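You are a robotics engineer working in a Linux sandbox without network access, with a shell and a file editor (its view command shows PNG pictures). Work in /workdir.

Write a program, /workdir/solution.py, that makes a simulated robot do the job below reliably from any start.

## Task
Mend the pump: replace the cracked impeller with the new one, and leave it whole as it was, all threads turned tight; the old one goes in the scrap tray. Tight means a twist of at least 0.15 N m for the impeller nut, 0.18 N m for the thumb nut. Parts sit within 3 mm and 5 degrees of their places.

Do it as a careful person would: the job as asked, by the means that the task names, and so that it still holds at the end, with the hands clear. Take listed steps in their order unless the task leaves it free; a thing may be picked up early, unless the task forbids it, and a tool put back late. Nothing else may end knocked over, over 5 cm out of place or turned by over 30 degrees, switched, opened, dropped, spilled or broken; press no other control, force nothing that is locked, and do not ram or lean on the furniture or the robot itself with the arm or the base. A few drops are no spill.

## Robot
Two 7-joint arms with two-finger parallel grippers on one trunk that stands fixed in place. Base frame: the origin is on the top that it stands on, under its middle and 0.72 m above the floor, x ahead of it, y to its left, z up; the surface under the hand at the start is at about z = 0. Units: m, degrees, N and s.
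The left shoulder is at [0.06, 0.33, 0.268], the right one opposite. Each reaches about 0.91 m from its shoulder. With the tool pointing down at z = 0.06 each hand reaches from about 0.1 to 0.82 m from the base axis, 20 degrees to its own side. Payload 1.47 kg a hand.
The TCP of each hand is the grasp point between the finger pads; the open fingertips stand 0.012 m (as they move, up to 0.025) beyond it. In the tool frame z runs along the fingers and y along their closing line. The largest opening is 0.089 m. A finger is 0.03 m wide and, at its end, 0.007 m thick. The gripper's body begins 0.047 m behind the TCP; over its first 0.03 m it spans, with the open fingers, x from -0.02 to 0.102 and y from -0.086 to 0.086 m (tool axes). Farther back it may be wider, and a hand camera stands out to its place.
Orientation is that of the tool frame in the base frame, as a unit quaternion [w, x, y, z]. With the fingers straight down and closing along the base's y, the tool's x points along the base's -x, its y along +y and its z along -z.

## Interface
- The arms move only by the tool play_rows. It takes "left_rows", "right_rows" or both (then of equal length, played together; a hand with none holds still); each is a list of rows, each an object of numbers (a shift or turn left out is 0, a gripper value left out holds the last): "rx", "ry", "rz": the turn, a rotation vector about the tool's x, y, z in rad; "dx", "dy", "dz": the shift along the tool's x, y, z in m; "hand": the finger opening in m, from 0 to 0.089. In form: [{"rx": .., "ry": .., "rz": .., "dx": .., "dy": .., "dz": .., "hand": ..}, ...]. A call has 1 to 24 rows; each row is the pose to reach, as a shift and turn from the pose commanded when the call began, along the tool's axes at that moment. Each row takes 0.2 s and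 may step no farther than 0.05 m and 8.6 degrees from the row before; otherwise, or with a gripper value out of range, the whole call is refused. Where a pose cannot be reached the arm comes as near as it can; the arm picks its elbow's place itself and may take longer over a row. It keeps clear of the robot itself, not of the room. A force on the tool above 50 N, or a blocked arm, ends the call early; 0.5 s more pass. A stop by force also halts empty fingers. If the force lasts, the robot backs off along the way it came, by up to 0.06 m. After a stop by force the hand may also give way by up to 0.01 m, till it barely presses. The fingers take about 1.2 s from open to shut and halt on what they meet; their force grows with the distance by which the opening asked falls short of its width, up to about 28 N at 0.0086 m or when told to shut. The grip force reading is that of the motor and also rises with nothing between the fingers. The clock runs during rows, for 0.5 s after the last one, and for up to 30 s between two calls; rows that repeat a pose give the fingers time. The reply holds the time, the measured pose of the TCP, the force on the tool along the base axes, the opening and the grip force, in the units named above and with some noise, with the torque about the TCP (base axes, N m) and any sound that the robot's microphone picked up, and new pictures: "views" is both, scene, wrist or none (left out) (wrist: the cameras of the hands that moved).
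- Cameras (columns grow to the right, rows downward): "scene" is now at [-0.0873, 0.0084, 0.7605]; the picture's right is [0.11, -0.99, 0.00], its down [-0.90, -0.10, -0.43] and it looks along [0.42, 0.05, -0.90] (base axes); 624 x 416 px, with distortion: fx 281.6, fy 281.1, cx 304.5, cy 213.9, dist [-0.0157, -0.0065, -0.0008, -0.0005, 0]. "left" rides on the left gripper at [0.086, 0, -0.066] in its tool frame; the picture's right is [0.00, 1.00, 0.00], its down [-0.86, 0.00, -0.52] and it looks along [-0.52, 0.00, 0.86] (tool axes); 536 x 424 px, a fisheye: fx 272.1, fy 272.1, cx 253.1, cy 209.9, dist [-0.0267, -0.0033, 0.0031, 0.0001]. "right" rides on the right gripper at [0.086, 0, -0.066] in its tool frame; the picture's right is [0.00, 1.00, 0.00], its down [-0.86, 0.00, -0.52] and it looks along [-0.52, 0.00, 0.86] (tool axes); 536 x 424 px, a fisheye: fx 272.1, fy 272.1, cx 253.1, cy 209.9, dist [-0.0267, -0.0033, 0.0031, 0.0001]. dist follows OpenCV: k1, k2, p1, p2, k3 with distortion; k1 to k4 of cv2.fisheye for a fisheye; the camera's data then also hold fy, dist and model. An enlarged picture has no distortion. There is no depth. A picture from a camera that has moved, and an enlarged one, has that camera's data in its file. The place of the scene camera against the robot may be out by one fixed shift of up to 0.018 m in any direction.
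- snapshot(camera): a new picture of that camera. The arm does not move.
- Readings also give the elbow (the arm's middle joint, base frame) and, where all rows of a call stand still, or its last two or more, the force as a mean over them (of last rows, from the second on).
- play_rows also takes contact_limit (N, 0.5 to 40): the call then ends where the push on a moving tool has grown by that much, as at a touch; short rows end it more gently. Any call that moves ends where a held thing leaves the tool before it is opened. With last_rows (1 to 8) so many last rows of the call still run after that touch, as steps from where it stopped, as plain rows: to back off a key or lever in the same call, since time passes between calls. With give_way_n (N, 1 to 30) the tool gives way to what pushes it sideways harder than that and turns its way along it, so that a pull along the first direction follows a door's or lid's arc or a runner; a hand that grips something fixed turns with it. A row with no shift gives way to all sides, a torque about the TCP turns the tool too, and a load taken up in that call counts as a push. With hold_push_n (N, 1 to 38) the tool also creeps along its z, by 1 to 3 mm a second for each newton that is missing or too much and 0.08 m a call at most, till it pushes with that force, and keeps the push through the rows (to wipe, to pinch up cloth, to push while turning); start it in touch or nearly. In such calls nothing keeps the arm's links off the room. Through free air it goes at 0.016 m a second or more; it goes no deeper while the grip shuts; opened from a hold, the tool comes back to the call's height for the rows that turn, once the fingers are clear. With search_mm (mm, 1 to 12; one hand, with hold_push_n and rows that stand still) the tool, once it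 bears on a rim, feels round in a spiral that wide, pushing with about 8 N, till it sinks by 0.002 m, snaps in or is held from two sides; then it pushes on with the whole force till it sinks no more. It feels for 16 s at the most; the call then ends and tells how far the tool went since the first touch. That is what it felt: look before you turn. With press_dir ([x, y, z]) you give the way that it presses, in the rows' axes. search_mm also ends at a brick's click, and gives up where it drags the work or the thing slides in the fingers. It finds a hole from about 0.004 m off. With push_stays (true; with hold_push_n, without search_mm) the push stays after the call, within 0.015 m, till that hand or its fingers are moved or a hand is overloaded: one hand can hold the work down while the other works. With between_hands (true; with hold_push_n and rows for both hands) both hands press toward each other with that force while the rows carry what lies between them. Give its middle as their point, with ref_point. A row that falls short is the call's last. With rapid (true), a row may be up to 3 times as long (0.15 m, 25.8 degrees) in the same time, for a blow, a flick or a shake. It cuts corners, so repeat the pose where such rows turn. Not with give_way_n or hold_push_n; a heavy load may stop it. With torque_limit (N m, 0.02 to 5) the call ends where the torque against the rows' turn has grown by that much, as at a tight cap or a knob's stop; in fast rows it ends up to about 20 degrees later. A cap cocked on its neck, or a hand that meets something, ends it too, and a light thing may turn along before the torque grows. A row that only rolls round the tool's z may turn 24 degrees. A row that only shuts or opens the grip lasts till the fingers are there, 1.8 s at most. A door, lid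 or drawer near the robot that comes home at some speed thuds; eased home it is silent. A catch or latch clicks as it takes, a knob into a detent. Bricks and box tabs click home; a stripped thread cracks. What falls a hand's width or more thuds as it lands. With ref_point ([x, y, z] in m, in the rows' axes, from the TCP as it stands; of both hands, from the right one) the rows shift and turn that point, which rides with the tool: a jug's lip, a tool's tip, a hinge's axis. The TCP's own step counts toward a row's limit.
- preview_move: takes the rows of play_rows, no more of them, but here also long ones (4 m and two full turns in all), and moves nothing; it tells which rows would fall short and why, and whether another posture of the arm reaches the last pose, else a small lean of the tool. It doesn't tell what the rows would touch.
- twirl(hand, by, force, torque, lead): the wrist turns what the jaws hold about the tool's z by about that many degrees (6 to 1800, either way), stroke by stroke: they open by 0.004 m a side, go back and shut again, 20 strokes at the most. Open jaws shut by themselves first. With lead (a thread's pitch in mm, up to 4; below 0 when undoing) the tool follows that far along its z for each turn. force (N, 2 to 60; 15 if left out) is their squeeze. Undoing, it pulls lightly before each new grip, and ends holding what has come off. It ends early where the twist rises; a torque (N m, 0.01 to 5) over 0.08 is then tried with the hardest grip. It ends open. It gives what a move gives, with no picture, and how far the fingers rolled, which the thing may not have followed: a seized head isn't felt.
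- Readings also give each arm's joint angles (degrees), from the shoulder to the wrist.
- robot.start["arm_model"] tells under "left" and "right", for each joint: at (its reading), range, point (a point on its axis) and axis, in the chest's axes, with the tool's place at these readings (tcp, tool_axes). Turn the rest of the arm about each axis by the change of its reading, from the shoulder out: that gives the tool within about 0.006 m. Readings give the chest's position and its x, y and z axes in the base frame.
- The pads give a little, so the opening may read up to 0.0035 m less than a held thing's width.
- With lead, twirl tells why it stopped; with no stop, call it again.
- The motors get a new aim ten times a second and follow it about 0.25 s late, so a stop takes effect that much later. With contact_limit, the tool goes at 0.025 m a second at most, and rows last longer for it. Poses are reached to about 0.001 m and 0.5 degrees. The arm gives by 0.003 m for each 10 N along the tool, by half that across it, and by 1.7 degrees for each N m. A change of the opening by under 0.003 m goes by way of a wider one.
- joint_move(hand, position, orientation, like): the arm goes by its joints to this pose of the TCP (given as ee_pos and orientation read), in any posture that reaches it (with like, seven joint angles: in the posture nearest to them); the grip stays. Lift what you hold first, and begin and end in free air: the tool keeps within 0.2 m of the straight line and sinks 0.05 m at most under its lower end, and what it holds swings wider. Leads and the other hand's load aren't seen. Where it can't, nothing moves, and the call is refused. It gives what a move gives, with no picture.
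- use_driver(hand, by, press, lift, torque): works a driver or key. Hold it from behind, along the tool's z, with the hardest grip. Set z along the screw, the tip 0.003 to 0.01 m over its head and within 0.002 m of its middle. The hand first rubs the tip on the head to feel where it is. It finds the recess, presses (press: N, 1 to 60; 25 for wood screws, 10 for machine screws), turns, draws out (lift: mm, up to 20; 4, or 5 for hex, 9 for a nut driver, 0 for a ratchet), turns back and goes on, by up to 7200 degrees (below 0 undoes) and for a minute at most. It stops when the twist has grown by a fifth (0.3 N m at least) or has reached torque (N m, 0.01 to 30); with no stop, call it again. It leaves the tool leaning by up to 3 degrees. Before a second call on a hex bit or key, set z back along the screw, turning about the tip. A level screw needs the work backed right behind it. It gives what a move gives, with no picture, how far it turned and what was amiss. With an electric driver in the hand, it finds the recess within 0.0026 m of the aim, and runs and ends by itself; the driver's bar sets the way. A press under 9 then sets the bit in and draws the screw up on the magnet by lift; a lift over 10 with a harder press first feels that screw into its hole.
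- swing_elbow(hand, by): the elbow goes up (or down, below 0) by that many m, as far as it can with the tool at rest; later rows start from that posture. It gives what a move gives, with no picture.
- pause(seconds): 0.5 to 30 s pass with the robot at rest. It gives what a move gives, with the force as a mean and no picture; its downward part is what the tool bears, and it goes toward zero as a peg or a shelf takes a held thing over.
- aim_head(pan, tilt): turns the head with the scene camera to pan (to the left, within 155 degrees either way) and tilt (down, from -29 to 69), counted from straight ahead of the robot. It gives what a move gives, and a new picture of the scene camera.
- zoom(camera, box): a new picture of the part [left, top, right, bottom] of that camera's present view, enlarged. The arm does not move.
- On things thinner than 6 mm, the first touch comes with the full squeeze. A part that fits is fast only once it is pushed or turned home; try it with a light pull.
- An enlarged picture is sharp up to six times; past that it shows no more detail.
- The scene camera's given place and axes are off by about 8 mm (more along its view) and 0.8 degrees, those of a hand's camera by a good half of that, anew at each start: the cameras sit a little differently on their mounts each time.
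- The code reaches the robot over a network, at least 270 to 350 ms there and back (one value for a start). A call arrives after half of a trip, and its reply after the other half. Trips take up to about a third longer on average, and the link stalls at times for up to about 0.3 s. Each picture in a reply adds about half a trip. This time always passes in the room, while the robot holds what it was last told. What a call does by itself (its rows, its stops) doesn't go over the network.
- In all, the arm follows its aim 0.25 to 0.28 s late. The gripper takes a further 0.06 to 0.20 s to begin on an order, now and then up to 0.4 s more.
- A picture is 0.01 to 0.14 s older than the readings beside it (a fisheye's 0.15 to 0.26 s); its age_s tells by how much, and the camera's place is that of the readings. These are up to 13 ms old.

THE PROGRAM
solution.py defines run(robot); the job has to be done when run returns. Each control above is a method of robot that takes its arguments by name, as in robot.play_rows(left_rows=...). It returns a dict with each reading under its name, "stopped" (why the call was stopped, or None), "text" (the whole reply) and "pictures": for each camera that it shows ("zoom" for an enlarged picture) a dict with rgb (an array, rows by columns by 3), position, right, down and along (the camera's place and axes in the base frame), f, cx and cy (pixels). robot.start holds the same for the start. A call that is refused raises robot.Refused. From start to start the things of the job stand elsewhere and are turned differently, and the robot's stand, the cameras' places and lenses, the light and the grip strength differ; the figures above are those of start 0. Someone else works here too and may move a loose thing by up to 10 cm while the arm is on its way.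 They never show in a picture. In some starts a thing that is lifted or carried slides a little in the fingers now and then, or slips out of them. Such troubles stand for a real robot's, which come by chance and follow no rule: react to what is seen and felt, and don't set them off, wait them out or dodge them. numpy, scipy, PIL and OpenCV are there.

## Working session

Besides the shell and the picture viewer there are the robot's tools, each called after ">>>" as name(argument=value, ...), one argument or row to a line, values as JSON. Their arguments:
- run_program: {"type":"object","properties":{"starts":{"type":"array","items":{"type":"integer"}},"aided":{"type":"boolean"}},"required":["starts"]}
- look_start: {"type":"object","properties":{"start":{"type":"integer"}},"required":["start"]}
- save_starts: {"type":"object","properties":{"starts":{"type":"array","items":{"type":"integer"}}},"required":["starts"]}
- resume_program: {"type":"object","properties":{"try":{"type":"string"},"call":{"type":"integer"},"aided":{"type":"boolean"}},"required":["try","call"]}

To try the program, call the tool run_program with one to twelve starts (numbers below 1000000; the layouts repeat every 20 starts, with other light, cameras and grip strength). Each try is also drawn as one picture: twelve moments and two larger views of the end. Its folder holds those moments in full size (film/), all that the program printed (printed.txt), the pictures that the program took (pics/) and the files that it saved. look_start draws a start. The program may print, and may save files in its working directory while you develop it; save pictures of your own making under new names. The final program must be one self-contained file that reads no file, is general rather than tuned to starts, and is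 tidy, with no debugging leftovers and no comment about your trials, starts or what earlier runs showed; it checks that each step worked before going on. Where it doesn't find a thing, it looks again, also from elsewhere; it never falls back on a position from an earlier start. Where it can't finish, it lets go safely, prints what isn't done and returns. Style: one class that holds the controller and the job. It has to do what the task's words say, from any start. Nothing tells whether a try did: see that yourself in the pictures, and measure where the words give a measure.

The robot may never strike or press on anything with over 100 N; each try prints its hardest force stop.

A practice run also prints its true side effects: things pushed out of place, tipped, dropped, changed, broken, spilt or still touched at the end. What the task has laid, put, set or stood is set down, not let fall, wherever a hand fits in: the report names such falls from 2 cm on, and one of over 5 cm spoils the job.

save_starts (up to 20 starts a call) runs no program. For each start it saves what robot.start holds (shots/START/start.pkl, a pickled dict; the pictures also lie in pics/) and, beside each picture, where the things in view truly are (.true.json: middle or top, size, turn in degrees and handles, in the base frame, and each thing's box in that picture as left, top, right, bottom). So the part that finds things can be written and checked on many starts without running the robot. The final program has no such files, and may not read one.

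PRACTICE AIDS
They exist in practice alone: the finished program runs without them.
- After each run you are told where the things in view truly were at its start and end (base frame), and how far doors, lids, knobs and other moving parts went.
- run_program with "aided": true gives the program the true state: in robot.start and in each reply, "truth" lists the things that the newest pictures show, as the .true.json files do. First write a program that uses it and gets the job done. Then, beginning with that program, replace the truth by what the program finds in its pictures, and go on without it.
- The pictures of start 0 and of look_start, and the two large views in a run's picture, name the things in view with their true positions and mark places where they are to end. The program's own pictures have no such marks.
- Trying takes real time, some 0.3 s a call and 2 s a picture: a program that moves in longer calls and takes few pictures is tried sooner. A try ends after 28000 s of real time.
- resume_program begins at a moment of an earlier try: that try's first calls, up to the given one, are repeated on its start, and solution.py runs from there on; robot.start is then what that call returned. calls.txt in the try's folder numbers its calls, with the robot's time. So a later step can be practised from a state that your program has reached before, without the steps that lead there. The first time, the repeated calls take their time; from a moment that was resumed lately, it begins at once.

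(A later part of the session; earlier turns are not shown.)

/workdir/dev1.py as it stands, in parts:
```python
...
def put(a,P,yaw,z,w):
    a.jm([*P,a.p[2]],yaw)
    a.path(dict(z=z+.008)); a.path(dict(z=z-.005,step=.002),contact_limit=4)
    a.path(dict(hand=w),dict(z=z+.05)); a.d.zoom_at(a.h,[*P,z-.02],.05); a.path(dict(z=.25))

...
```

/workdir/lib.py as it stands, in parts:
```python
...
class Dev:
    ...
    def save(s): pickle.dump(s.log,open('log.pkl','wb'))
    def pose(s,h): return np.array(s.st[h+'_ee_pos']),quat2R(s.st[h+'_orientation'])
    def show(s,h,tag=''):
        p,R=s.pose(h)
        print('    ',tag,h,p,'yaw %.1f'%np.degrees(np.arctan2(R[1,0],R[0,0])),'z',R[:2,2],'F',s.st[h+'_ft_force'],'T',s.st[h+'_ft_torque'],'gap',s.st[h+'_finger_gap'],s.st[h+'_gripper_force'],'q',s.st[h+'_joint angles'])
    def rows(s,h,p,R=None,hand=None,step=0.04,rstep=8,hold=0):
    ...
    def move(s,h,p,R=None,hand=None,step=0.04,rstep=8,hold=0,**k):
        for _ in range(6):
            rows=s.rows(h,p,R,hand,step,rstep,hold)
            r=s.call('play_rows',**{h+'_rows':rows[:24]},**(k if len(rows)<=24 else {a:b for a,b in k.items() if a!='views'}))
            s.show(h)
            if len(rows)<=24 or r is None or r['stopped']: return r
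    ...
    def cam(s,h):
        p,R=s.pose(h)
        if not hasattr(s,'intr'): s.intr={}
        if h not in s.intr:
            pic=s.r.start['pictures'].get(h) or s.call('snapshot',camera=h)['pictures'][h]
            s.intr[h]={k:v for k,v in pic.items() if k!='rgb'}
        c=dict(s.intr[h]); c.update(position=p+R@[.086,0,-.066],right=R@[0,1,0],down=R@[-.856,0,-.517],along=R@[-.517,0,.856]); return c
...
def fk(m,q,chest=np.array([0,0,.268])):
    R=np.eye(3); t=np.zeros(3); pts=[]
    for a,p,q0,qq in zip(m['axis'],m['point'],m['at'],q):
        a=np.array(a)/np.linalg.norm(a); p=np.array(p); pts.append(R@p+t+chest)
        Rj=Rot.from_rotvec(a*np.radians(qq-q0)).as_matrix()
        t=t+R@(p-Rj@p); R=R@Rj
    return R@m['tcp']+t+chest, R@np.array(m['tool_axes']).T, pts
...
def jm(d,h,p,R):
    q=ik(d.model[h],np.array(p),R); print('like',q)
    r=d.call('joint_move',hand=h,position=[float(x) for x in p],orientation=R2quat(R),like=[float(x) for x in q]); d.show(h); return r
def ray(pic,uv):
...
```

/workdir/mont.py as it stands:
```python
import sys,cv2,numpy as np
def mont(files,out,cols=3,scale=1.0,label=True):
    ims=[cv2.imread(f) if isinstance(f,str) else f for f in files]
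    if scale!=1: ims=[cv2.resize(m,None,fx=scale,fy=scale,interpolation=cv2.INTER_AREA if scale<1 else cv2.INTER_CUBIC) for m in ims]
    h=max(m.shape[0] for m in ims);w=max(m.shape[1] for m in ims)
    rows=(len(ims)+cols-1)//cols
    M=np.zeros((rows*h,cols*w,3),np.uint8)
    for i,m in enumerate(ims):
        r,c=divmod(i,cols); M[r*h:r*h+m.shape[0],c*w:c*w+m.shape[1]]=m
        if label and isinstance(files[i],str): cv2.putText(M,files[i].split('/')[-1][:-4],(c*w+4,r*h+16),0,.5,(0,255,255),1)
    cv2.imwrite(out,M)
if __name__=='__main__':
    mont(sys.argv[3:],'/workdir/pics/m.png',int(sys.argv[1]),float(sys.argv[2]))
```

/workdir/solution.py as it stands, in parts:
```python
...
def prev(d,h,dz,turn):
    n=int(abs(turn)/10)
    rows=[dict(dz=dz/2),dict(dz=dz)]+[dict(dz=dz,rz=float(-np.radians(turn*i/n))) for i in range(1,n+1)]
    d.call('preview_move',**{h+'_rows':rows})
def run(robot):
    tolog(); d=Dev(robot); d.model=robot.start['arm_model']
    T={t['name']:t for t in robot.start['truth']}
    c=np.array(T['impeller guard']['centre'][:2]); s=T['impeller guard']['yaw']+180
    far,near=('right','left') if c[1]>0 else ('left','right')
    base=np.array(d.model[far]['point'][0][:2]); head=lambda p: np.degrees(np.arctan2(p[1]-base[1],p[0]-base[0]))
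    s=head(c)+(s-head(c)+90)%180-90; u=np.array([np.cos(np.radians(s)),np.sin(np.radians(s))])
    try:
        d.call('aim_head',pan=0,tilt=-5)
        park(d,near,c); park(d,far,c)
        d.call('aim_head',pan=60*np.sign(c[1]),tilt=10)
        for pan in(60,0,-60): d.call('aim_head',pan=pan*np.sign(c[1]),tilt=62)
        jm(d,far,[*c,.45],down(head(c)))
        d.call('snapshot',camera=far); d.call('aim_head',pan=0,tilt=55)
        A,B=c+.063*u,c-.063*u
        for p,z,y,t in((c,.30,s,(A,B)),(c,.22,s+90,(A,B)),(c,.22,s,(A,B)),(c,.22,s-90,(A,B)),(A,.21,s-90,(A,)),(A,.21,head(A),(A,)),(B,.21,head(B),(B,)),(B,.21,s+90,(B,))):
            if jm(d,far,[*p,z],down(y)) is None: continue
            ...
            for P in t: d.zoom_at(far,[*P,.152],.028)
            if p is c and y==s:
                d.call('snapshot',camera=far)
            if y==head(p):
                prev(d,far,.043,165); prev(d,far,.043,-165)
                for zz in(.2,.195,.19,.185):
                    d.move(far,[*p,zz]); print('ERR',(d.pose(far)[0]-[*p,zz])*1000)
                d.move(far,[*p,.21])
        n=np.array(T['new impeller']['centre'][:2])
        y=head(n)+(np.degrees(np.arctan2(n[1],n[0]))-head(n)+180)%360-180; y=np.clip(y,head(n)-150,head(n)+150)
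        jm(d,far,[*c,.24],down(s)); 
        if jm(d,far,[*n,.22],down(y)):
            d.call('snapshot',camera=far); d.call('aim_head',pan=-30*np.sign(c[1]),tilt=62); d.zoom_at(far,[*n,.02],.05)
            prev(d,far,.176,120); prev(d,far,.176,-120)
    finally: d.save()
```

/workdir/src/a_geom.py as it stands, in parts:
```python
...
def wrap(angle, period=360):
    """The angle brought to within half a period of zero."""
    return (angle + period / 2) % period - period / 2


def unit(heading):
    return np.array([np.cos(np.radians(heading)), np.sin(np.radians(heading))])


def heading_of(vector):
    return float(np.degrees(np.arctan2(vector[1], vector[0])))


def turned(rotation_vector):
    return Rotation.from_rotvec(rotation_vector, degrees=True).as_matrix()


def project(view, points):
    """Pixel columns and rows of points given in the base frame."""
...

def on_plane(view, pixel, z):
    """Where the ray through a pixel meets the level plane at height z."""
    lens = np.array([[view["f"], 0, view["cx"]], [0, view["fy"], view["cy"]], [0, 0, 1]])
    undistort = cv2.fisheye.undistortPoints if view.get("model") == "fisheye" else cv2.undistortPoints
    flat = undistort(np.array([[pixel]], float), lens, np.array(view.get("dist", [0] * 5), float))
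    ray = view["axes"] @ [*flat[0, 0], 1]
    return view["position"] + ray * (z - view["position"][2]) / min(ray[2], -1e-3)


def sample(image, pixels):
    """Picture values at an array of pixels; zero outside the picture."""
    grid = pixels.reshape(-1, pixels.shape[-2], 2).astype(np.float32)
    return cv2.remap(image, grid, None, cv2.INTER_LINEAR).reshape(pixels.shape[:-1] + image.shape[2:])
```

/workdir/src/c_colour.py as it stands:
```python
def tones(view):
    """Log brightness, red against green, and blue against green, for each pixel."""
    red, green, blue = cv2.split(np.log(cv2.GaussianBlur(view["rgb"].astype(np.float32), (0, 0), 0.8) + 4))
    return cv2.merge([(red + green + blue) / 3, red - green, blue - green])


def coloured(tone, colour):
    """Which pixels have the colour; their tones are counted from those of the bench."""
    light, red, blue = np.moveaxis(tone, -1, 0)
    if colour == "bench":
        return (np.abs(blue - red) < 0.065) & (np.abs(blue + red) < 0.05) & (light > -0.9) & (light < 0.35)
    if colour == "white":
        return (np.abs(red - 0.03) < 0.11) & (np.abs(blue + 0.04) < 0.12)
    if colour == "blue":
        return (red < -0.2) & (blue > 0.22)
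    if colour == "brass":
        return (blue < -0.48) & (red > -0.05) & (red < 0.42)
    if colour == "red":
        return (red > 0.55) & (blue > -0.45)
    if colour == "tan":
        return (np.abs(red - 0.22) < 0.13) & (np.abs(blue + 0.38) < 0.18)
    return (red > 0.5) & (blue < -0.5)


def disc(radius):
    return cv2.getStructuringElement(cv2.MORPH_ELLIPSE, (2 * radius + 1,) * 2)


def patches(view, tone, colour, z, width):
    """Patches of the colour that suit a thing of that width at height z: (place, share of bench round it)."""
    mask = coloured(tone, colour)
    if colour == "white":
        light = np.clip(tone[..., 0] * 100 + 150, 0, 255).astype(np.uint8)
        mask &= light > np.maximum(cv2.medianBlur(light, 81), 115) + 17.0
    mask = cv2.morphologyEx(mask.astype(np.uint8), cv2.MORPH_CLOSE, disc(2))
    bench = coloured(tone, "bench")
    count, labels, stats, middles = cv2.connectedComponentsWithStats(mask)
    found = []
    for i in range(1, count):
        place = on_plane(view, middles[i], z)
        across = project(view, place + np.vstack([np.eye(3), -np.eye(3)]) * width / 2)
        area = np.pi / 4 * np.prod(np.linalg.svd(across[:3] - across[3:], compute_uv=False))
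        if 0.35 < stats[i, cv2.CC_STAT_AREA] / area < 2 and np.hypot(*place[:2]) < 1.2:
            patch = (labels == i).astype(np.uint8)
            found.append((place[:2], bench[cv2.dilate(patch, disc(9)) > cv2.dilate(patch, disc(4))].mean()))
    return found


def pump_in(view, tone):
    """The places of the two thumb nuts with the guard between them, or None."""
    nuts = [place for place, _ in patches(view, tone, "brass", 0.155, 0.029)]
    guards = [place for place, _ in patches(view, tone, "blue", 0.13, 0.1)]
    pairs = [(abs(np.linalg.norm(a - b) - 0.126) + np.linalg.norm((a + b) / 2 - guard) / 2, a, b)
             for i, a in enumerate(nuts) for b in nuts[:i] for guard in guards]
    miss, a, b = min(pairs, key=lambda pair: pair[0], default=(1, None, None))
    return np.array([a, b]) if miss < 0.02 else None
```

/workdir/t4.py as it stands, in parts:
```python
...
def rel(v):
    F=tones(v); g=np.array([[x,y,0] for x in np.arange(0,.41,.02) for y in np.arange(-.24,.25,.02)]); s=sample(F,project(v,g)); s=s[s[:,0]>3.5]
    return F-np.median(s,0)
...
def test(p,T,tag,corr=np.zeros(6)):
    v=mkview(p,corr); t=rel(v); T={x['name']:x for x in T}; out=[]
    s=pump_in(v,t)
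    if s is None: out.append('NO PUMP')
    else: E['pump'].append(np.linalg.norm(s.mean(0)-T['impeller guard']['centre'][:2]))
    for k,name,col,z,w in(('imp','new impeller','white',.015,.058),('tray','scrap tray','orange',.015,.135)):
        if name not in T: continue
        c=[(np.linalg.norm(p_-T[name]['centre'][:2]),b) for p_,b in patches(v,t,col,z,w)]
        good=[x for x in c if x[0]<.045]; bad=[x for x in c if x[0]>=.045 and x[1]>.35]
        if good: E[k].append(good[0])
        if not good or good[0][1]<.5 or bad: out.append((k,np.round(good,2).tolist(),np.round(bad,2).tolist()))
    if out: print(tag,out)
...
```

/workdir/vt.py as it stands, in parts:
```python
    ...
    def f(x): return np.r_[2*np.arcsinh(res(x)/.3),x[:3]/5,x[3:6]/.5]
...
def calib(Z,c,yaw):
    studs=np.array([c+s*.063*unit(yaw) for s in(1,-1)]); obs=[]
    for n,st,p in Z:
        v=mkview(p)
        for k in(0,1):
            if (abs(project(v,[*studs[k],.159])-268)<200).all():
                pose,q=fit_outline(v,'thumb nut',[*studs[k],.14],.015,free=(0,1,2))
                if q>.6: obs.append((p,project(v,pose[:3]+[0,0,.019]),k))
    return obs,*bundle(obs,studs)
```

View /workdir/pics/m.png

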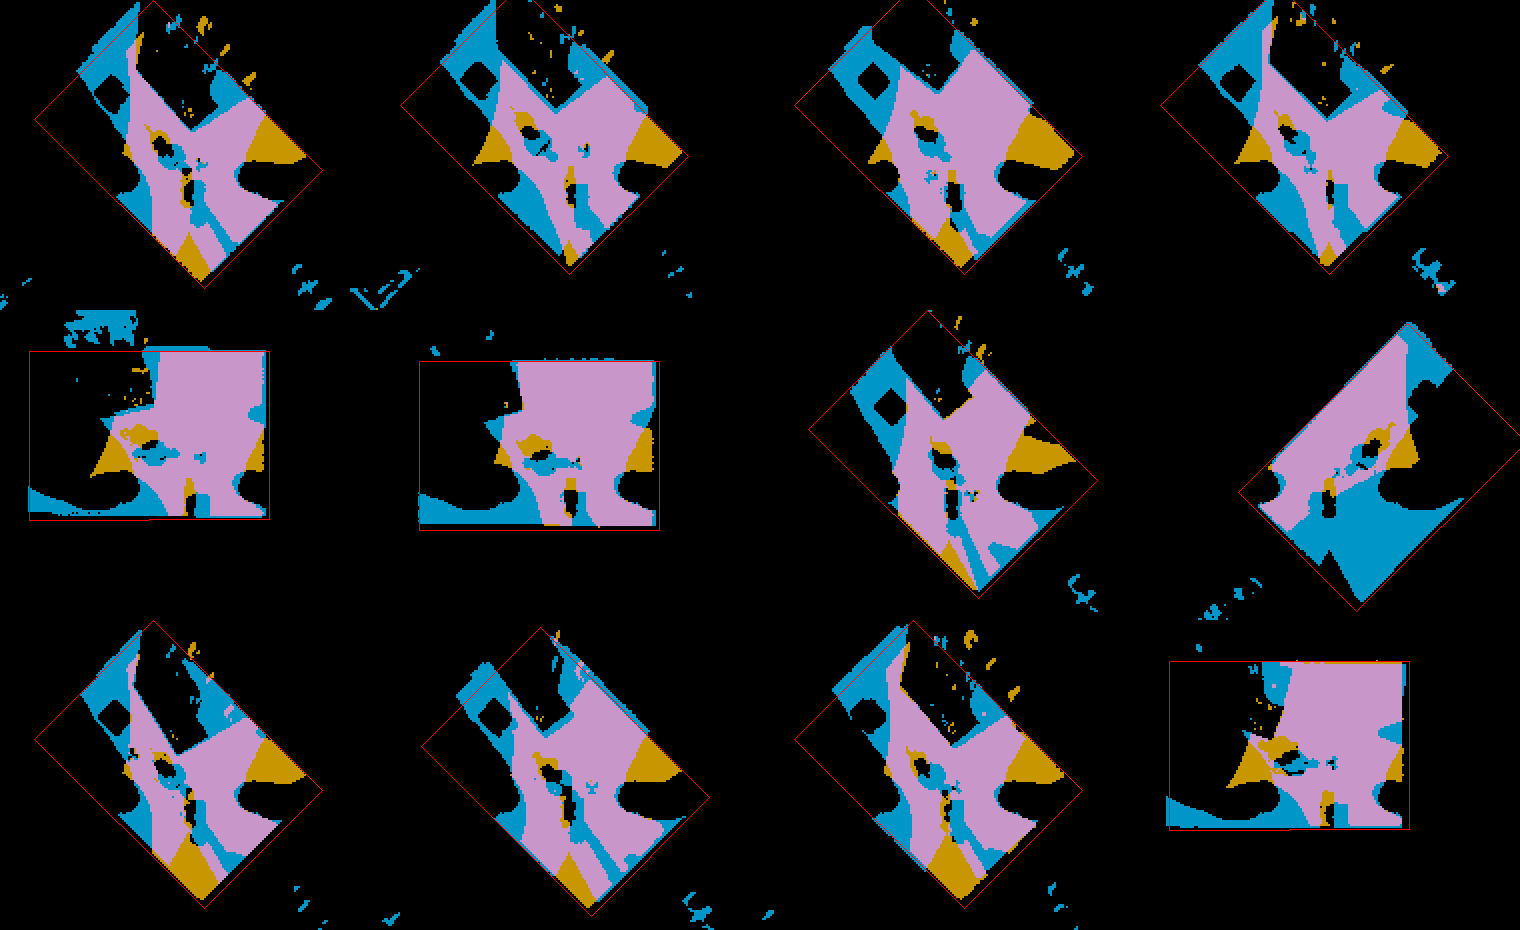

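```bash
cd /workdir && python3 - <<'E'
s=open('src/a_geom.py').read()
a=s.index('def on_plane'); b=s.index('def sample')
s=s[:a]+'''def on_plane(view, pixels, z):
    """Where the rays through pixels meet the level plane at height z."""
    pixels = np.asarray(pixels, float)
    lens = np.array([[view["f"], 0, view["cx"]], [0, view["fy"], view["cy"]], [0, 0, 1]])
    undistort = cv2.fisheye.undistortPoints if view.get("model") == "fisheye" else cv2.undistortPoints
    flat = undistort(pixels.reshape(-1, 1, 2), lens, np.array(view.get("dist", [0] * 5), float))
    rays = flat.reshape(pixels.shape) @ view["axes"][:, :2].T + view["axes"][:, 2]
    return view["position"] + rays * (z - view["position"][2]) / np.minimum(rays[..., 2:], -1e-3)


'''+s[b:]
open('src/a_geom.py','w').write(s)
s=open('src/c_colour.py').read()
s=s.replace('''return (blue < -0.48) & (red > -0.05) & (red < 0.42)''','''return (blue < np.where(light > 0.3, -0.25, -0.48)) & (red > -0.12) & (red < 0.42)''')
a=s.index('def patches'); b=s.index('def pump_in')
s=s[:a]+'''def patches(view, colour, z, width):
    """Patches of the colour that suit a thing of that width at height z: (place, share of bench round it)."""
    tone = view["tone"]
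    mask = coloured(tone, colour)
    if colour == "white":
        light = np.clip(tone[..., 0] * 100 + 150, 0, 255).astype(np.uint8)
        mask &= light > np.maximum(cv2.medianBlur(light, 81), 125) + 17.0
    mask = cv2.morphologyEx(mask.astype(np.uint8), cv2.MORPH_CLOSE, disc(2))
    bench = coloured(tone, "bench")
    found = []
    for contour in cv2.findContours(mask, cv2.RETR_EXTERNAL, cv2.CHAIN_APPROX_NONE)[0]:
        rim = cv2.convexHull(on_plane(view, contour, z)[..., :2].astype(np.float32))
        moments = cv2.moments(rim)
        if 0.4 < moments["m00"] / (np.pi / 4 * width**2) < 2.6:
            patch = cv2.drawContours(np.zeros_like(mask), [contour], 0, 1, -1)
            surround = cv2.dilate(patch, disc(9)) > cv2.dilate(patch, disc(4))
            found.append((np.array([moments["m10"], moments["m01"]]) / moments["m00"], bench[surround].mean()))
    return found


def three_bladed(view, place):
    """Whether the brightness rises and falls three times round a point near the place."""
    angles = np.arange(0, 360, 10)
    steps = np.arange(-0.012, 0.013, 0.003)
    ring = np.column_stack([(0.026 * unit(angles)).T + place, np.full(len(angles), 0.01)])
    light = sample(view["tone"], project(view, [ring + [x, y, 0] for x in steps for y in steps]))[..., 0]
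    swing = np.abs((light * np.exp(3j * np.radians(angles))).mean(1))
    return bool(np.any((2 * swing**2 > 0.5 * light.var(1)) & (swing > 0.07)))


'''+s[b:]
s=s.replace('def pump_in(view, tone)','def pump_in(view)').replace('patches(view, tone, ','patches(view, ').replace('0.13, 0.1)','0.13, 0.11)')
open('src/c_colour.py','w').write(s)
s=open('t4.py').read()
s=s.replace("t=rel(v); T=","v['tone']=rel(v); T=").replace("pump_in(v,t)","pump_in(v)").replace("patches(v,t,col,z,w)]","patches(v,col,z,w) if k=='tray' or three_bladed(v,p_)]").replace(".015,.058",".015,.07")
open('t4.py','w').write(s)
E
python3 t4.py | grep -v "('tray', \[\], \[\])\]$" | cut -c1-120 | head -30
```

```text
2 [('imp', [[0.01, 1.0]], [[0.47, 1.0]])]
5 [('imp', [[0.01, 1.0]], [[0.41, 0.99]])]
15 [('imp', [[0.01, 0.91]], [[0.26, 0.99]])]
16 [('imp', [[0.01, 1.0]], [[0.2, 0.8]])]
24 [('imp', [[0.01, 1.0]], [[0.37, 1.0]])]
26 [('imp', [[0.01, 1.0]], [[0.21, 0.74]])]
29 [('tray', [], [[0.05, 1.0]])]
31 [('imp', [[0.01, 1.0]], [[0.44, 1.0]])]
36 [('imp', [[0.01, 0.92]], [[0.06, 0.5]])]
42 [('imp', [[0.01, 1.0]], [[0.48, 0.95]])]
44 [('imp', [[0.02, 1.0]], [[0.4, 0.97]])]
45 [('tray', [], [[0.05, 1.0]])]
49 [('imp', [[0.02, 1.0]], [[0.36, 1.0]])]
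52 [('imp', [[0.01, 1.0]], [[0.5, 1.0]])]
56 [('imp', [], [])]
pump 60 [0.18 1.21 2.08 3.16]
imp 59 [[  0.21   1.34   2.44   2.78]
 [ 75.35 100.   100.   100.  ]]
tray 40 [[  0.17   1.84   2.74   4.22]
 [ 72.28 100.   100.   100.  ]]
r0 5 [('imp', [[0.02, 0.88]], [[0.36, 1.0]])]
r0 6 [('imp', [[0.01, 0.92]], [[0.35, 1.0]])]
r4 5 [('imp', [[0.02, 1.0]], [[0.37, 0.91]])]
r4 6 [('imp', [[0.02, 1.0]], [[0.37, 0.94]])]
r6 5 [('imp', [[0.01, 1.0]], [[0.21, 0.8]])]
r9 5 [('imp', [[0.02, 0.99]], [[0.18, 0.98]])]
r9 6 [('imp', [[0.01, 1.0]], [[0.2, 1.0]])]
r9 7 [('imp', [[0.01, 0.98]], [[1.29, 0.41]])]
r9 9 ['NO PUMP']
r10 7 ['NO PUMP', ('imp', [[0.0, 0.97]], [[0.37, 0.72]])]
```

```bash
cd /workdir && cat > src/d_class.py <<'E'
def link_angles(reach, z):
    """Leans of upper arm and forearm from the upright that put the tool, pointing down, there."""
    wrist = np.array([z + WRIST_ABOVE - SHOULDER_Z, reach - WRIST_BEHIND])
    span = np.linalg.norm(wrist)
    cosines = (span**2 + LINKS**2 - LINKS[::-1]**2) / (2 * span * LINKS)
    return heading_of(wrist) + np.degrees(np.arccos(np.clip(cosines, -1, 1))) * [-1, 1]


def pointing_down(yaw):
    """Tool axes with the fingers straight down and the camera's side toward the heading yaw."""
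    return turned([0, 0, yaw]) * [1, -1, -1]


def new_part(name, shape, colour, seat_z, **more):
    return SimpleNamespace(name=name, shape=shape, colour=colour, seat=np.array([0, 0, seat_z, 0.0]), pose=None,
                           where="pump", **SHAPES[shape], **more)


class PumpRepair:
    """Takes the pump apart, swaps its impeller and builds it up again.

    A step that does not work raises RuntimeError. Each part's `where` (pump, loose, hand, bench,
    lost or tray) lets the step be taken up again from the state that it left.
    """

    def __init__(self, robot):
        self.robot = robot
        self.reading = dict(robot.start)
        self.hand = self.worker = self.helper = None
        self.raised = set()
        self.aim, self.yaw = np.zeros(3), 0.0
        self.mounts = {}
        self.views = []
        self.bare = np.zeros(GRID.shape[:2], bool)
        self.levels = self.room = None
        self.thumb_nuts = [new_part(f"{side} thumb nut", "thumb nut", "brass", 0.14, pitch=0.00125, twist=0.28)
                           for side in ("near", "far")]
        self.guard = new_part("guard", "guard", "blue", 0.073)
        self.cap_nut = new_part("impeller nut", "cap nut", "red", 0.11, pitch=0.001, twist=0.25)
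        self.old = new_part("cracked impeller", "impeller", "tan", 0.08)
        self.new = new_part("new impeller", "impeller", "white", 0.08)
        self.tray = new_part("scrap tray", "tray", "orange", 0)
        self.new.where = self.tray.where = "lost"
        self.things = [*self.thumb_nuts, self.guard, self.cap_nut, self.old, self.new, self.tray]

    # The job

    def run(self):
        steps = [("find the pump", self.survey, ()), ("measure the pump", self.calibrate, ()),
                 ("find the new impeller", self.visit, (self.new,))]
        steps += [(f"take off the {part.name}", self.remove, (part,))
                  for part in (*self.thumb_nuts, self.guard, self.cap_nut, self.old)]
        steps += [(f"fit the {part.name}", self.install, (part,))
                  for part in (self.new, self.cap_nut, self.guard, *self.thumb_nuts)]
        steps.append(("put the cracked impeller in the scrap tray", self.scrap, ()))
        while steps and self.attempt(*steps[0]):
            steps.pop(0)
        if not self.attempt("bring the hands clear", self.stand_clear, ()):
            steps.append(("bring the hands clear",))
        print("Not done: " + "; ".join(step[0] for step in steps) if steps else "The pump is mended.")

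    def attempt(self, label, step, arguments):
        for _ in range(TRIES):
            try:
                self.back_off()
                step(*arguments)
                print(f"Done: {label}")
                return True
            except RuntimeError as trouble:
                print(f"Trouble in '{label}': {trouble}")
        return False

    def remove(self, part):
        if part.where in ("pump", "loose"):
            self.take_off(part)
        if part.where == "hand":
            self.lay_down(shared=part is self.old)
        else:
            self.visit(part)

    def install(self, part):
        if part.where == "loose":
            self.take_off(part)
        if self.held:
            self.lay_down(shared=self.hand != self.worker)
        self.pick_up(part)
        if self.hand != self.worker:
            self.lay_down(shared=True)
            self.pick_up(part)
        if self.hand != self.worker:
            raise RuntimeError(f"the {part.name} is out of the working arm's reach")
        if hasattr(part, "pitch"):
            self.screw_on(part)
        else:
            self.slide_on(part)
        self.back_off()
        pose = self.locate(part, part.seat, 0.006, 15)
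        if pose is None or np.linalg.norm(pose[:2] - part.seat[:2]) > 0.002 or abs(pose[3] - part.seat[3]) > 6:
            raise RuntimeError(f"the {part.name} does not sit in its place")
        part.where = "pump"

    def scrap(self):
        if self.held:
            self.lay_down()
        self.visit(self.tray)
        carrier = self.hand
        self.pick_up(self.old, carrier)
        if self.hand != carrier:
            self.lay_down(shared=True)
            self.pick_up(self.old, carrier)
        self.visit(self.tray)
        self.set_down(self.tray.pose[:2], TRAY_FLOOR)
        self.visit(self.tray)
        pose = self.locate(self.old, self.old.pose, 0.015, 60)
        if pose is None or np.linalg.norm(pose[:2] - self.tray.pose[:2]) > 0.035:
            raise RuntimeError("the cracked impeller is not seen in the tray")
        self.old.where = "tray"

    def stand_clear(self):
        if self.held:
            self.lay_down()
        self.raise_arms()

    # Readings

    @property
    def held(self):
        return next((part for part in self.things if part.where == "hand"), None)

    @property
    def tcp(self):
        return np.array(self.reading[self.hand + "_ee_pos"])

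    @property
    def gap(self):
        return self.reading[self.hand + "_finger_gap"]

    @property
    def base(self):
        return BASES[self.hand]

    def tool_axes(self):
        return Rotation.from_quat(np.roll(self.reading[self.hand + "_orientation"], -1)).as_matrix()

    def command(self, name, **arguments):
        try:
            reply = getattr(self.robot, name)(**arguments)
        except self.robot.Refused as refusal:
            raise RuntimeError(f"{name} was refused: {refusal}") from refusal
        self.reading.update(reply)
        return reply

    def check_hold(self, stopped=None):
        part = self.held
        if part and stopped:
            self.command("pause", seconds=0.5)
        if part and self.gap < part.width - 0.008:
            part.where, part.pose = "lost", np.array([*self.tcp[:2], 0, 0])
            raise RuntimeError(f"the {part.name} is no longer between the fingers")

    def feel(self):
        """Mean force and the twist about the upright with the hand at rest."""
        reply = self.command("pause", seconds=0.6)
        return np.array(reply[self.hand + "_ft_force"]), reply[self.hand + "_ft_torque"][2]

    # Small moves, with the tool pointing down

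    def move(self, shift=(0, 0, 0), turn=0, grip=None, pace=0.02, **limits):
        """Set the fingers, then shift (base axes) and turn the tool. Tells whether a limit ended the move."""
        rows = [] if grip is None else [{"hand": grip}]
        local = np.array([*(np.asarray(shift) @ pointing_down(self.yaw)), -np.radians(turn)])
        count = int(np.ceil(max(np.linalg.norm(shift) / pace, abs(turn) / 22)))
        rows += [dict(zip(("dx", "dy", "dz", "rz"), (local * i / count).tolist())) for i in range(1, count + 1)]
        if not rows:
            return False
        reply = self.command("play_rows", **{self.hand + "_rows": rows}, **limits)
        self.aim, self.yaw = self.aim + shift, self.yaw + turn
        short = "out of reach" in reply["text"]
        if reply["stopped"] and "contact_limit" in limits:
            self.aim[2] = self.tcp[2]
        elif reply["stopped"] or short:
            self.aim, self.yaw = self.tcp, self.wrist_yaw(self.tcp, heading_of(self.tool_axes()[:, 0]))
        self.check_hold(reply["stopped"])
        if short or (reply["stopped"] and not limits):
            raise RuntimeError(reply["stopped"] or "the arm fell short of its aim")
        return bool(reply["stopped"])

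    def lift(self, rise, **options):
        return self.move((0, 0, rise), **options)

    def lower(self, z, limit=5):
        """Go down to z or to a touch; tells whether something was touched."""
        return self.lift(z - self.aim[2], pace=max(0.003, abs(z - self.aim[2]) / 20), contact_limit=limit)

    def centre(self, place, z):
        """Bring the TCP to the height z and, by its readings, over the place."""
        self.move([*place, z] - self.aim)
        for _ in range(3):
            miss = place - self.tcp[:2]
            if np.linalg.norm(miss) < 0.0007:
                break
            self.move([*(0.7 * miss), 0])

    def back_off(self):
        """Let go of what is still on the pump, and rise clear of whatever is under the hand."""
        if self.hand is None or self.hand in self.raised:
            return
        if not self.held and self.gap < 0.04:
            self.move(grip=OPEN)
        self.map_obstacles()
        heights = self.aim[2] + np.arange(0, 0.16, 0.01)
        poses = np.array([[*self.aim[:2], z - 0.015, self.yaw] for z in heights])
        self.lift(heights[np.argmax(self.clearance(poses) > 0)] - self.aim[2])

    # Long moves

    def wrist_yaw(self, place, yaw=None, period=360):
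        """The like of yaw that is nearest to the middle of the wrist's range at that place."""
        outward = heading_of(place[:2] - self.base)
        return outward if yaw is None else outward + wrap(yaw - outward, period)

    def joint_move(self, hand, position, axes, joints):
        mirror = -np.sign(BASES[hand][1])
        reply = self.command("joint_move", hand=hand, position=np.asarray(position).tolist(),
                             orientation=np.roll(Rotation.from_matrix(axes).as_quat(), 1).tolist(),
                             like=(joints * np.array([mirror, 1, mirror, 1, mirror, 1, mirror])).tolist())
        return reply["stopped"]

    def swing_to(self, pose):
        outward = self.wrist_yaw(pose)
        upper, fore = link_angles(np.linalg.norm(pose[:2] - self.base), pose[2]) - LINK_BENDS
        stopped = self.joint_move(self.hand, pose[:3], pointing_down(pose[3]),
                                  [outward, upper, 0, fore - upper, 0, 180 - fore, outward - pose[3]])
        self.raised.discard(self.hand)
        self.aim, self.yaw = np.array(pose[:3]), pose[3]
        if stopped:
            self.aim, self.yaw = self.tcp, self.wrist_yaw(self.tcp, heading_of(self.tool_axes()[:, 0]))
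        self.check_hold(stopped)
        if stopped:
            raise RuntimeError(stopped)

    def ready_pose(self):
        inward = -50 * np.sign(self.base[1])
        return np.array([*(self.base + 0.38 * unit(inward)), 0.42, inward])

    def raise_arms(self):
        """Stand both arms upright, out of each other's way and of the head's view."""
        if self.hand and self.hand not in self.raised:
            self.travel(self.ready_pose())
        for hand in sorted(set(BASES) - self.raised, key=lambda h: abs(self.reading[h + "_ee_pos"][1])):
            inward = -50 * np.sign(BASES[hand][1])
            stopped = self.joint_move(hand, [*(BASES[hand] + 0.28 * unit(inward)), 0.985],
                                      pointing_down(inward) @ turned([0, 90, 0]), [inward, 0, 0, 10, 0, 80, 0])
            if stopped:
                raise RuntimeError(stopped)
            self.raised.add(hand)

    def use(self, hand):
        """Work with this arm from now on, with the other one raised."""
        if hand != self.hand:
            self.raise_arms()
            self.hand = hand
        if hand in self.raised:
            self.swing_to(self.ready_pose())

    def between(self, start, goal, shares):
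        """Poses (x, y, z, yaw) at those shares of the way that the joints take from one pose to another."""
        ends = [[self.wrist_yaw(pose), *link_angles(np.linalg.norm(pose[:2] - self.base), pose[2]), pose[3]]
                for pose in (start, goal)]
        way = ends[0] + np.outer(shares, np.subtract(ends[1], ends[0]))
        up, out = unit(way[:, 1:3]) @ LINKS
        places = self.base + ((out + WRIST_BEHIND) * unit(way[:, 0])).T
        return np.column_stack([places, up + SHOULDER_Z - WRIST_ABOVE, way[:, 3]])

    def travel(self, goal):
        """Go to a pose (x, y, z, yaw) by the lowest route that keeps clear of everything."""
        self.use(self.hand)
        self.map_obstacles()
        start, goal = np.array([*self.aim, self.yaw]), np.array(goal, float)
        routes = [[start, goal]]
        for height in np.arange(min(start[2], goal[2]) + 0.01, 0.48, 0.03):
            for shares in ((0.35, 0.65), (0, 0.65), (0.35, 1), (0, 1)):
                for yaw in (None, start[3], goal[3]):
                    stops = self.between(start, goal, shares)
                    stops[:, 2] = np.maximum(stops[:, 2], height)
                    stops[:, 3] = stops[:, 3] if yaw is None else yaw
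                    if all(abs(stop[3] - self.wrist_yaw(stop)) <= WRIST_RANGE + 5 for stop in stops):
                        routes.append([start, *stops, goal])

        def room(route):
            legs = [self.between(a, b, np.linspace(0, 1, 20)) for a, b in zip(route, route[1:])]
            return self.clearance(np.concatenate(legs)).min()

        rooms = np.minimum([room(route) for route in routes], 0.025)
        if rooms.max() < min(0, *self.clearance([start, goal])) - 0.003:
            raise RuntimeError("no clear way there is known")
        for stop in routes[np.argmax(rooms > rooms.max() - 0.003)][1:]:
            if np.abs(stop - [*self.aim, self.yaw]).max() > 1e-4:
                self.swing_to(stop)

    # The room for the hand

    def map_obstacles(self, without=None):
        """For each level of height, work out how far each cell is from anything taller."""
        heights = np.zeros(GRID.shape[:2])
        known = self.bare.copy()

        def add(middle, heading, half, radius, top, explains=0.03):
            local = np.abs((GRID[..., :2] - middle) @ turned([0, 0, heading])[:2, :2])
            distance = np.linalg.norm(np.maximum(local - half, 0), axis=-1) - radius
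            heights[distance <= 0] = np.maximum(heights[distance <= 0], top)
            known[distance <= explains] = True

        for base in BASES.values():
            add(base, 0, 0, 0.07, 0.19, 0.08)
        add((0, 0), 0, 0, 0.05, 0.06)
        add((-0.015, 0), 0, (0.08, 0.015), 0.008, 0.11)
        add((-0.04, 0), 0, (0.04, 0), 0.02, WALL)
        if self.guard.pose is not None:
            middle, heading = self.guard.seat[:2], self.guard.seat[3]
            add(middle, heading, (0.08, 0.06), 0.008, 0.075, 0.04)
            add(middle, heading, (STUD_OFFSET, 0), 0.016, 0.16)
            add(middle, heading, 0, 0.046, 0.16)
        for thing in self.things:
            if thing.where in ("bench", "tray"):
                top = 0 if thing is without else thing.pose[2] + thing.height
                add(thing.pose[:2], 0, 0, thing.radius, top)
                if thing is self.guard:
                    add(thing.pose[:2], thing.pose[3], (STUD_OFFSET, 0), 0.016, top)
        labels = cv2.connectedComponents(cv2.morphologyEx(known.astype(np.uint8), cv2.MORPH_OPEN, disc(2)))[1]
        known = (labels == np.bincount(labels[labels > 0]).argmax()).astype(np.uint8)
        heights[cv2.morphologyEx(known, cv2.MORPH_CLOSE, disc(2)) == 0] = UNSEEN
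        heights[cv2.fillConvexPoly(known, cv2.convexHull(cv2.findNonZero(known)), 1) == 0] = WALL
        self.levels = np.unique(heights)
        self.room = np.array([cv2.distanceTransform((heights <= level).astype(np.uint8), cv2.DIST_L2, 5)
                              for level in self.levels]) * CELL

    def clearance(self, poses):
        """The sideways room left round the hand, its wrist and its load at each pose (x, y, z, yaw)."""
        poses = np.atleast_2d(poses)
        discs = list(HAND_DISCS)
        if self.held:
            discs.append((0, 0, -self.held.depth, self.held.radius))
        if self.held is self.guard:
            discs += [(*(side * STUD_OFFSET * unit(self.guard.turn)), -0.035, 0.018) for side in (1, -1)]
        discs = np.array(discs)
        places = poses[:, :1] + 1j * poses[:, 1:2]
        outward = np.exp(1j * np.angle(places - complex(*self.base)))
        spots = places + np.hstack([np.exp(1j * np.radians(poses[:, 3:])) * (discs[:, 0] + 1j * discs[:, 1]),
                                    outward * ARM_DISCS[:, 0]])
        discs = np.vstack([discs, ARM_DISCS])
        level = np.maximum(np.searchsorted(self.levels, poses[:, 2:3] + discs[:, 2] - 0.008) - 1, 0)
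        i = np.clip(np.rint((spots.real - GRID[0, 0, 0]) / CELL).astype(int), 0, GRID.shape[0] - 1)
        j = np.clip(np.rint((spots.imag - GRID[0, 0, 1]) / CELL).astype(int), 0, GRID.shape[1] - 1)
        return (self.room[level, i, j] - discs[:, 3]).min(1)

    def roomiest_yaw(self, place, z, yaws=None):
        """The yaw, of those given or of all, that leaves the hand most room at the place, and that room."""
        outward = self.wrist_yaw(place)
        turns = np.arange(-WRIST_RANGE, WRIST_RANGE + 1, 10) if yaws is None else wrap(np.subtract(yaws, outward))
        rooms = self.clearance([[*place[:2], z, outward + turn] for turn in turns]) - (np.abs(turns) > WRIST_RANGE)
        best = np.argmax(np.minimum(rooms, 0.04) - 5e-5 * np.abs(turns))
        return outward + turns[best], rooms[best]

    def turn_range(self, z):
        """The lowest and the highest yaw to which the hand can turn at the height z under its present place."""
        ends = []
        for way in (-1, 1):
            turns = way * np.arange(10, WRIST_RANGE + 11 - way * (self.yaw - self.wrist_yaw(self.aim)), 10)
            rows = [{"dz": float(self.aim[2] - z), "rz": float(-np.radians(turn))} for turn in (0, *turns)]
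            short = re.search(r"fall short: row (\d+)",
                              self.command("preview_move", **{self.hand + "_rows": rows[:24]})["text"])
            free = self.clearance([[*self.aim, self.yaw + turn] for turn in turns]) > 0.01
            count = min(int(short.group(1)) - 2 if short else 23, np.argmin([*free, False]))
            ends.append(self.yaw + way * 10 * max(count - 1, 0))
        if ends[1] - ends[0] < 60:
            raise RuntimeError("there is no room to turn the hand")
        return ends

    # Pictures

    def view_of(self, picture, camera):
        """A picture with its camera's place, corrected for how the camera really sits on its mount."""
        mount = self.mounts.get(camera, np.zeros(6))
        axes = np.column_stack([picture["right"], picture["down"], picture["along"]])
        return {"fy": picture["f"], **picture, "camera": camera, "axes": axes @ turned(mount[3:]),
                "position": picture["position"] + axes @ mount[:3] / 1000}

    def wide_view(self, reply, camera):
        """A whole picture, with its tones counted from the bench's and with the arms that may block it."""
        view = self.view_of(reply["pictures"][camera], camera)
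        tone = tones(view)
        near = (np.abs(GRID[..., :2] - [0.2, 0]) < [0.2, 0.24]).all(-1)
        bench = sample(tone, project(view, GRID[self.bare if self.bare.any() else near][::7]))
        bench = bench[bench[:, 0] > 3.8]
        view["tone"] = tone - (np.median(bench, 0) if len(bench) > 40 else np.float32([4.8, 0, 0]))
        view["arms"] = [([*base, z], 0.085) for base in BASES.values() for z in (0, 0.06, 0.12)]
        view["arms"] += [(ball, 0.13) for hand, base in BASES.items()
                         for ball in np.linspace([*base, SHOULDER_Z], self.reading[hand + "_elbow"], 4)]
        return view

    @staticmethod
    def unblocked(view, points):
        rays = points - view["position"]
        rays = rays / np.linalg.norm(rays, axis=-1, keepdims=True)
        balls = np.array([ball for ball, _ in view["arms"]]) - view["position"]
        radii = np.array([radius for _, radius in view["arms"]])
        return (rays @ balls.T < np.sqrt(np.maximum((balls**2).sum(1) - radii**2, 0))).all(-1)

    def note_bench(self, view):
        """Mark the cells where the picture shows the bare bench."""
        mask = coloured(cv2.GaussianBlur(view["tone"], (0, 0), 1), "bench").astype(np.uint8)
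        seen = sample(cv2.morphologyEx(mask, cv2.MORPH_OPEN, disc(2)), project(view, GRID)) > 0
        self.bare |= seen & self.unblocked(view, GRID)
        return view

    def head_views(self):
        self.raise_arms()
        for pan in (-50, 50, 0):
            yield self.wide_view(self.command("aim_head", pan=pan, tilt=62), "scene")

    def hand_view(self):
        return self.wide_view(self.command("snapshot", camera=self.hand), self.hand)

    def views_from_above(self, place):
        for turn in (0, 120, -120):
            pose = [*place, 0.42, self.wrist_yaw(place) + turn]
            self.map_obstacles()
            if self.clearance(pose)[0] > 0.03:
                self.travel(pose)
                yield self.note_bench(self.hand_view())

    def close_picture(self, middle, radius):
        """An enlarged picture from the hand's camera of what lies round a point."""
        axes = self.tool_axes()
        right, down, along = CAMERA_AXES @ axes.T
        lens = self.robot.start["pictures"][self.hand]
        view = self.view_of({**lens, "position": self.tcp + axes @ CAMERA_PLACE,
                             "right": right, "down": down, "along": along}, self.hand)
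        corners = project(view, middle + radius * np.vstack([view["axes"].T, -view["axes"].T]))
        size = np.array(lens["rgb"].shape[1::-1])
        half = np.clip(np.ptp(corners, axis=0).max() / 2, 30, size[1] / 2)
        centre = np.clip((corners.max(0) + corners.min(0)) / 2, half, size - half)
        box = np.rint([*(centre - half), *(centre + half)]).astype(int).tolist()
        return self.command("zoom", camera=self.hand, box=box)["pictures"]["zoom"]

    def trace(self, part, guess, reach, sweep=0):
        """Look closely for an upright part. Gives the picture, the pixel of its top and its fitted pose, or None."""
        top = np.array([0, 0, part.face])
        picture = self.close_picture(guess[:3] + 0.8 * top, part.extent + reach + 0.004)
        view = self.view_of(picture, self.hand)
        pose, share = fit_outline(view, part.shape, guess[:4], reach, sweep, free=(0, 1, 2))
        if share < part.match or abs(pose[2] - guess[2]) > (0.006 if self.hand in self.mounts else 0.025):
            return None
        return picture, project(view, pose[:3] + top), pose

    def locate(self, part, guess, reach, sweep=0):
        """The pose (x, y, z, turn) of a part that stands upright at the guess's height, or None."""
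        traced = self.trace(part, guess, reach, sweep)
        if traced is None:
            return None
        picture, pixel, pose = traced
        place = on_plane(self.view_of(picture, self.hand), pixel, guess[2] + part.face)
        return np.array([*place[:2], guess[2], pose[3]])

    # Finding things

    def set_pump(self, studs):
        """Work out where each part belongs from the places of the near and the far stud."""
        for part in self.things[:-1]:
            part.seat[[0, 1, 3]] = *studs.mean(0), heading_of(studs[1] - studs[0])
        for nut, stud in zip(self.thumb_nuts, studs):
            nut.seat[:2] = stud
        for part in self.things:
            if part.where == "pump":
                part.pose = part.seat.copy()

    def survey(self):
        self.views = [self.note_bench(view) for view in self.head_views()]
        sights = [studs for studs in map(pump_in, self.views) if studs is not None]
        for hand in BASES:
            if not sights:
                self.use(hand)
                sights = [studs for studs in map(pump_in, self.views_from_above(self.ready_pose()[:2]))
                          if studs is not None]
        if not sights:
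            raise RuntimeError("no pump is seen")
        studs = sights[-1]
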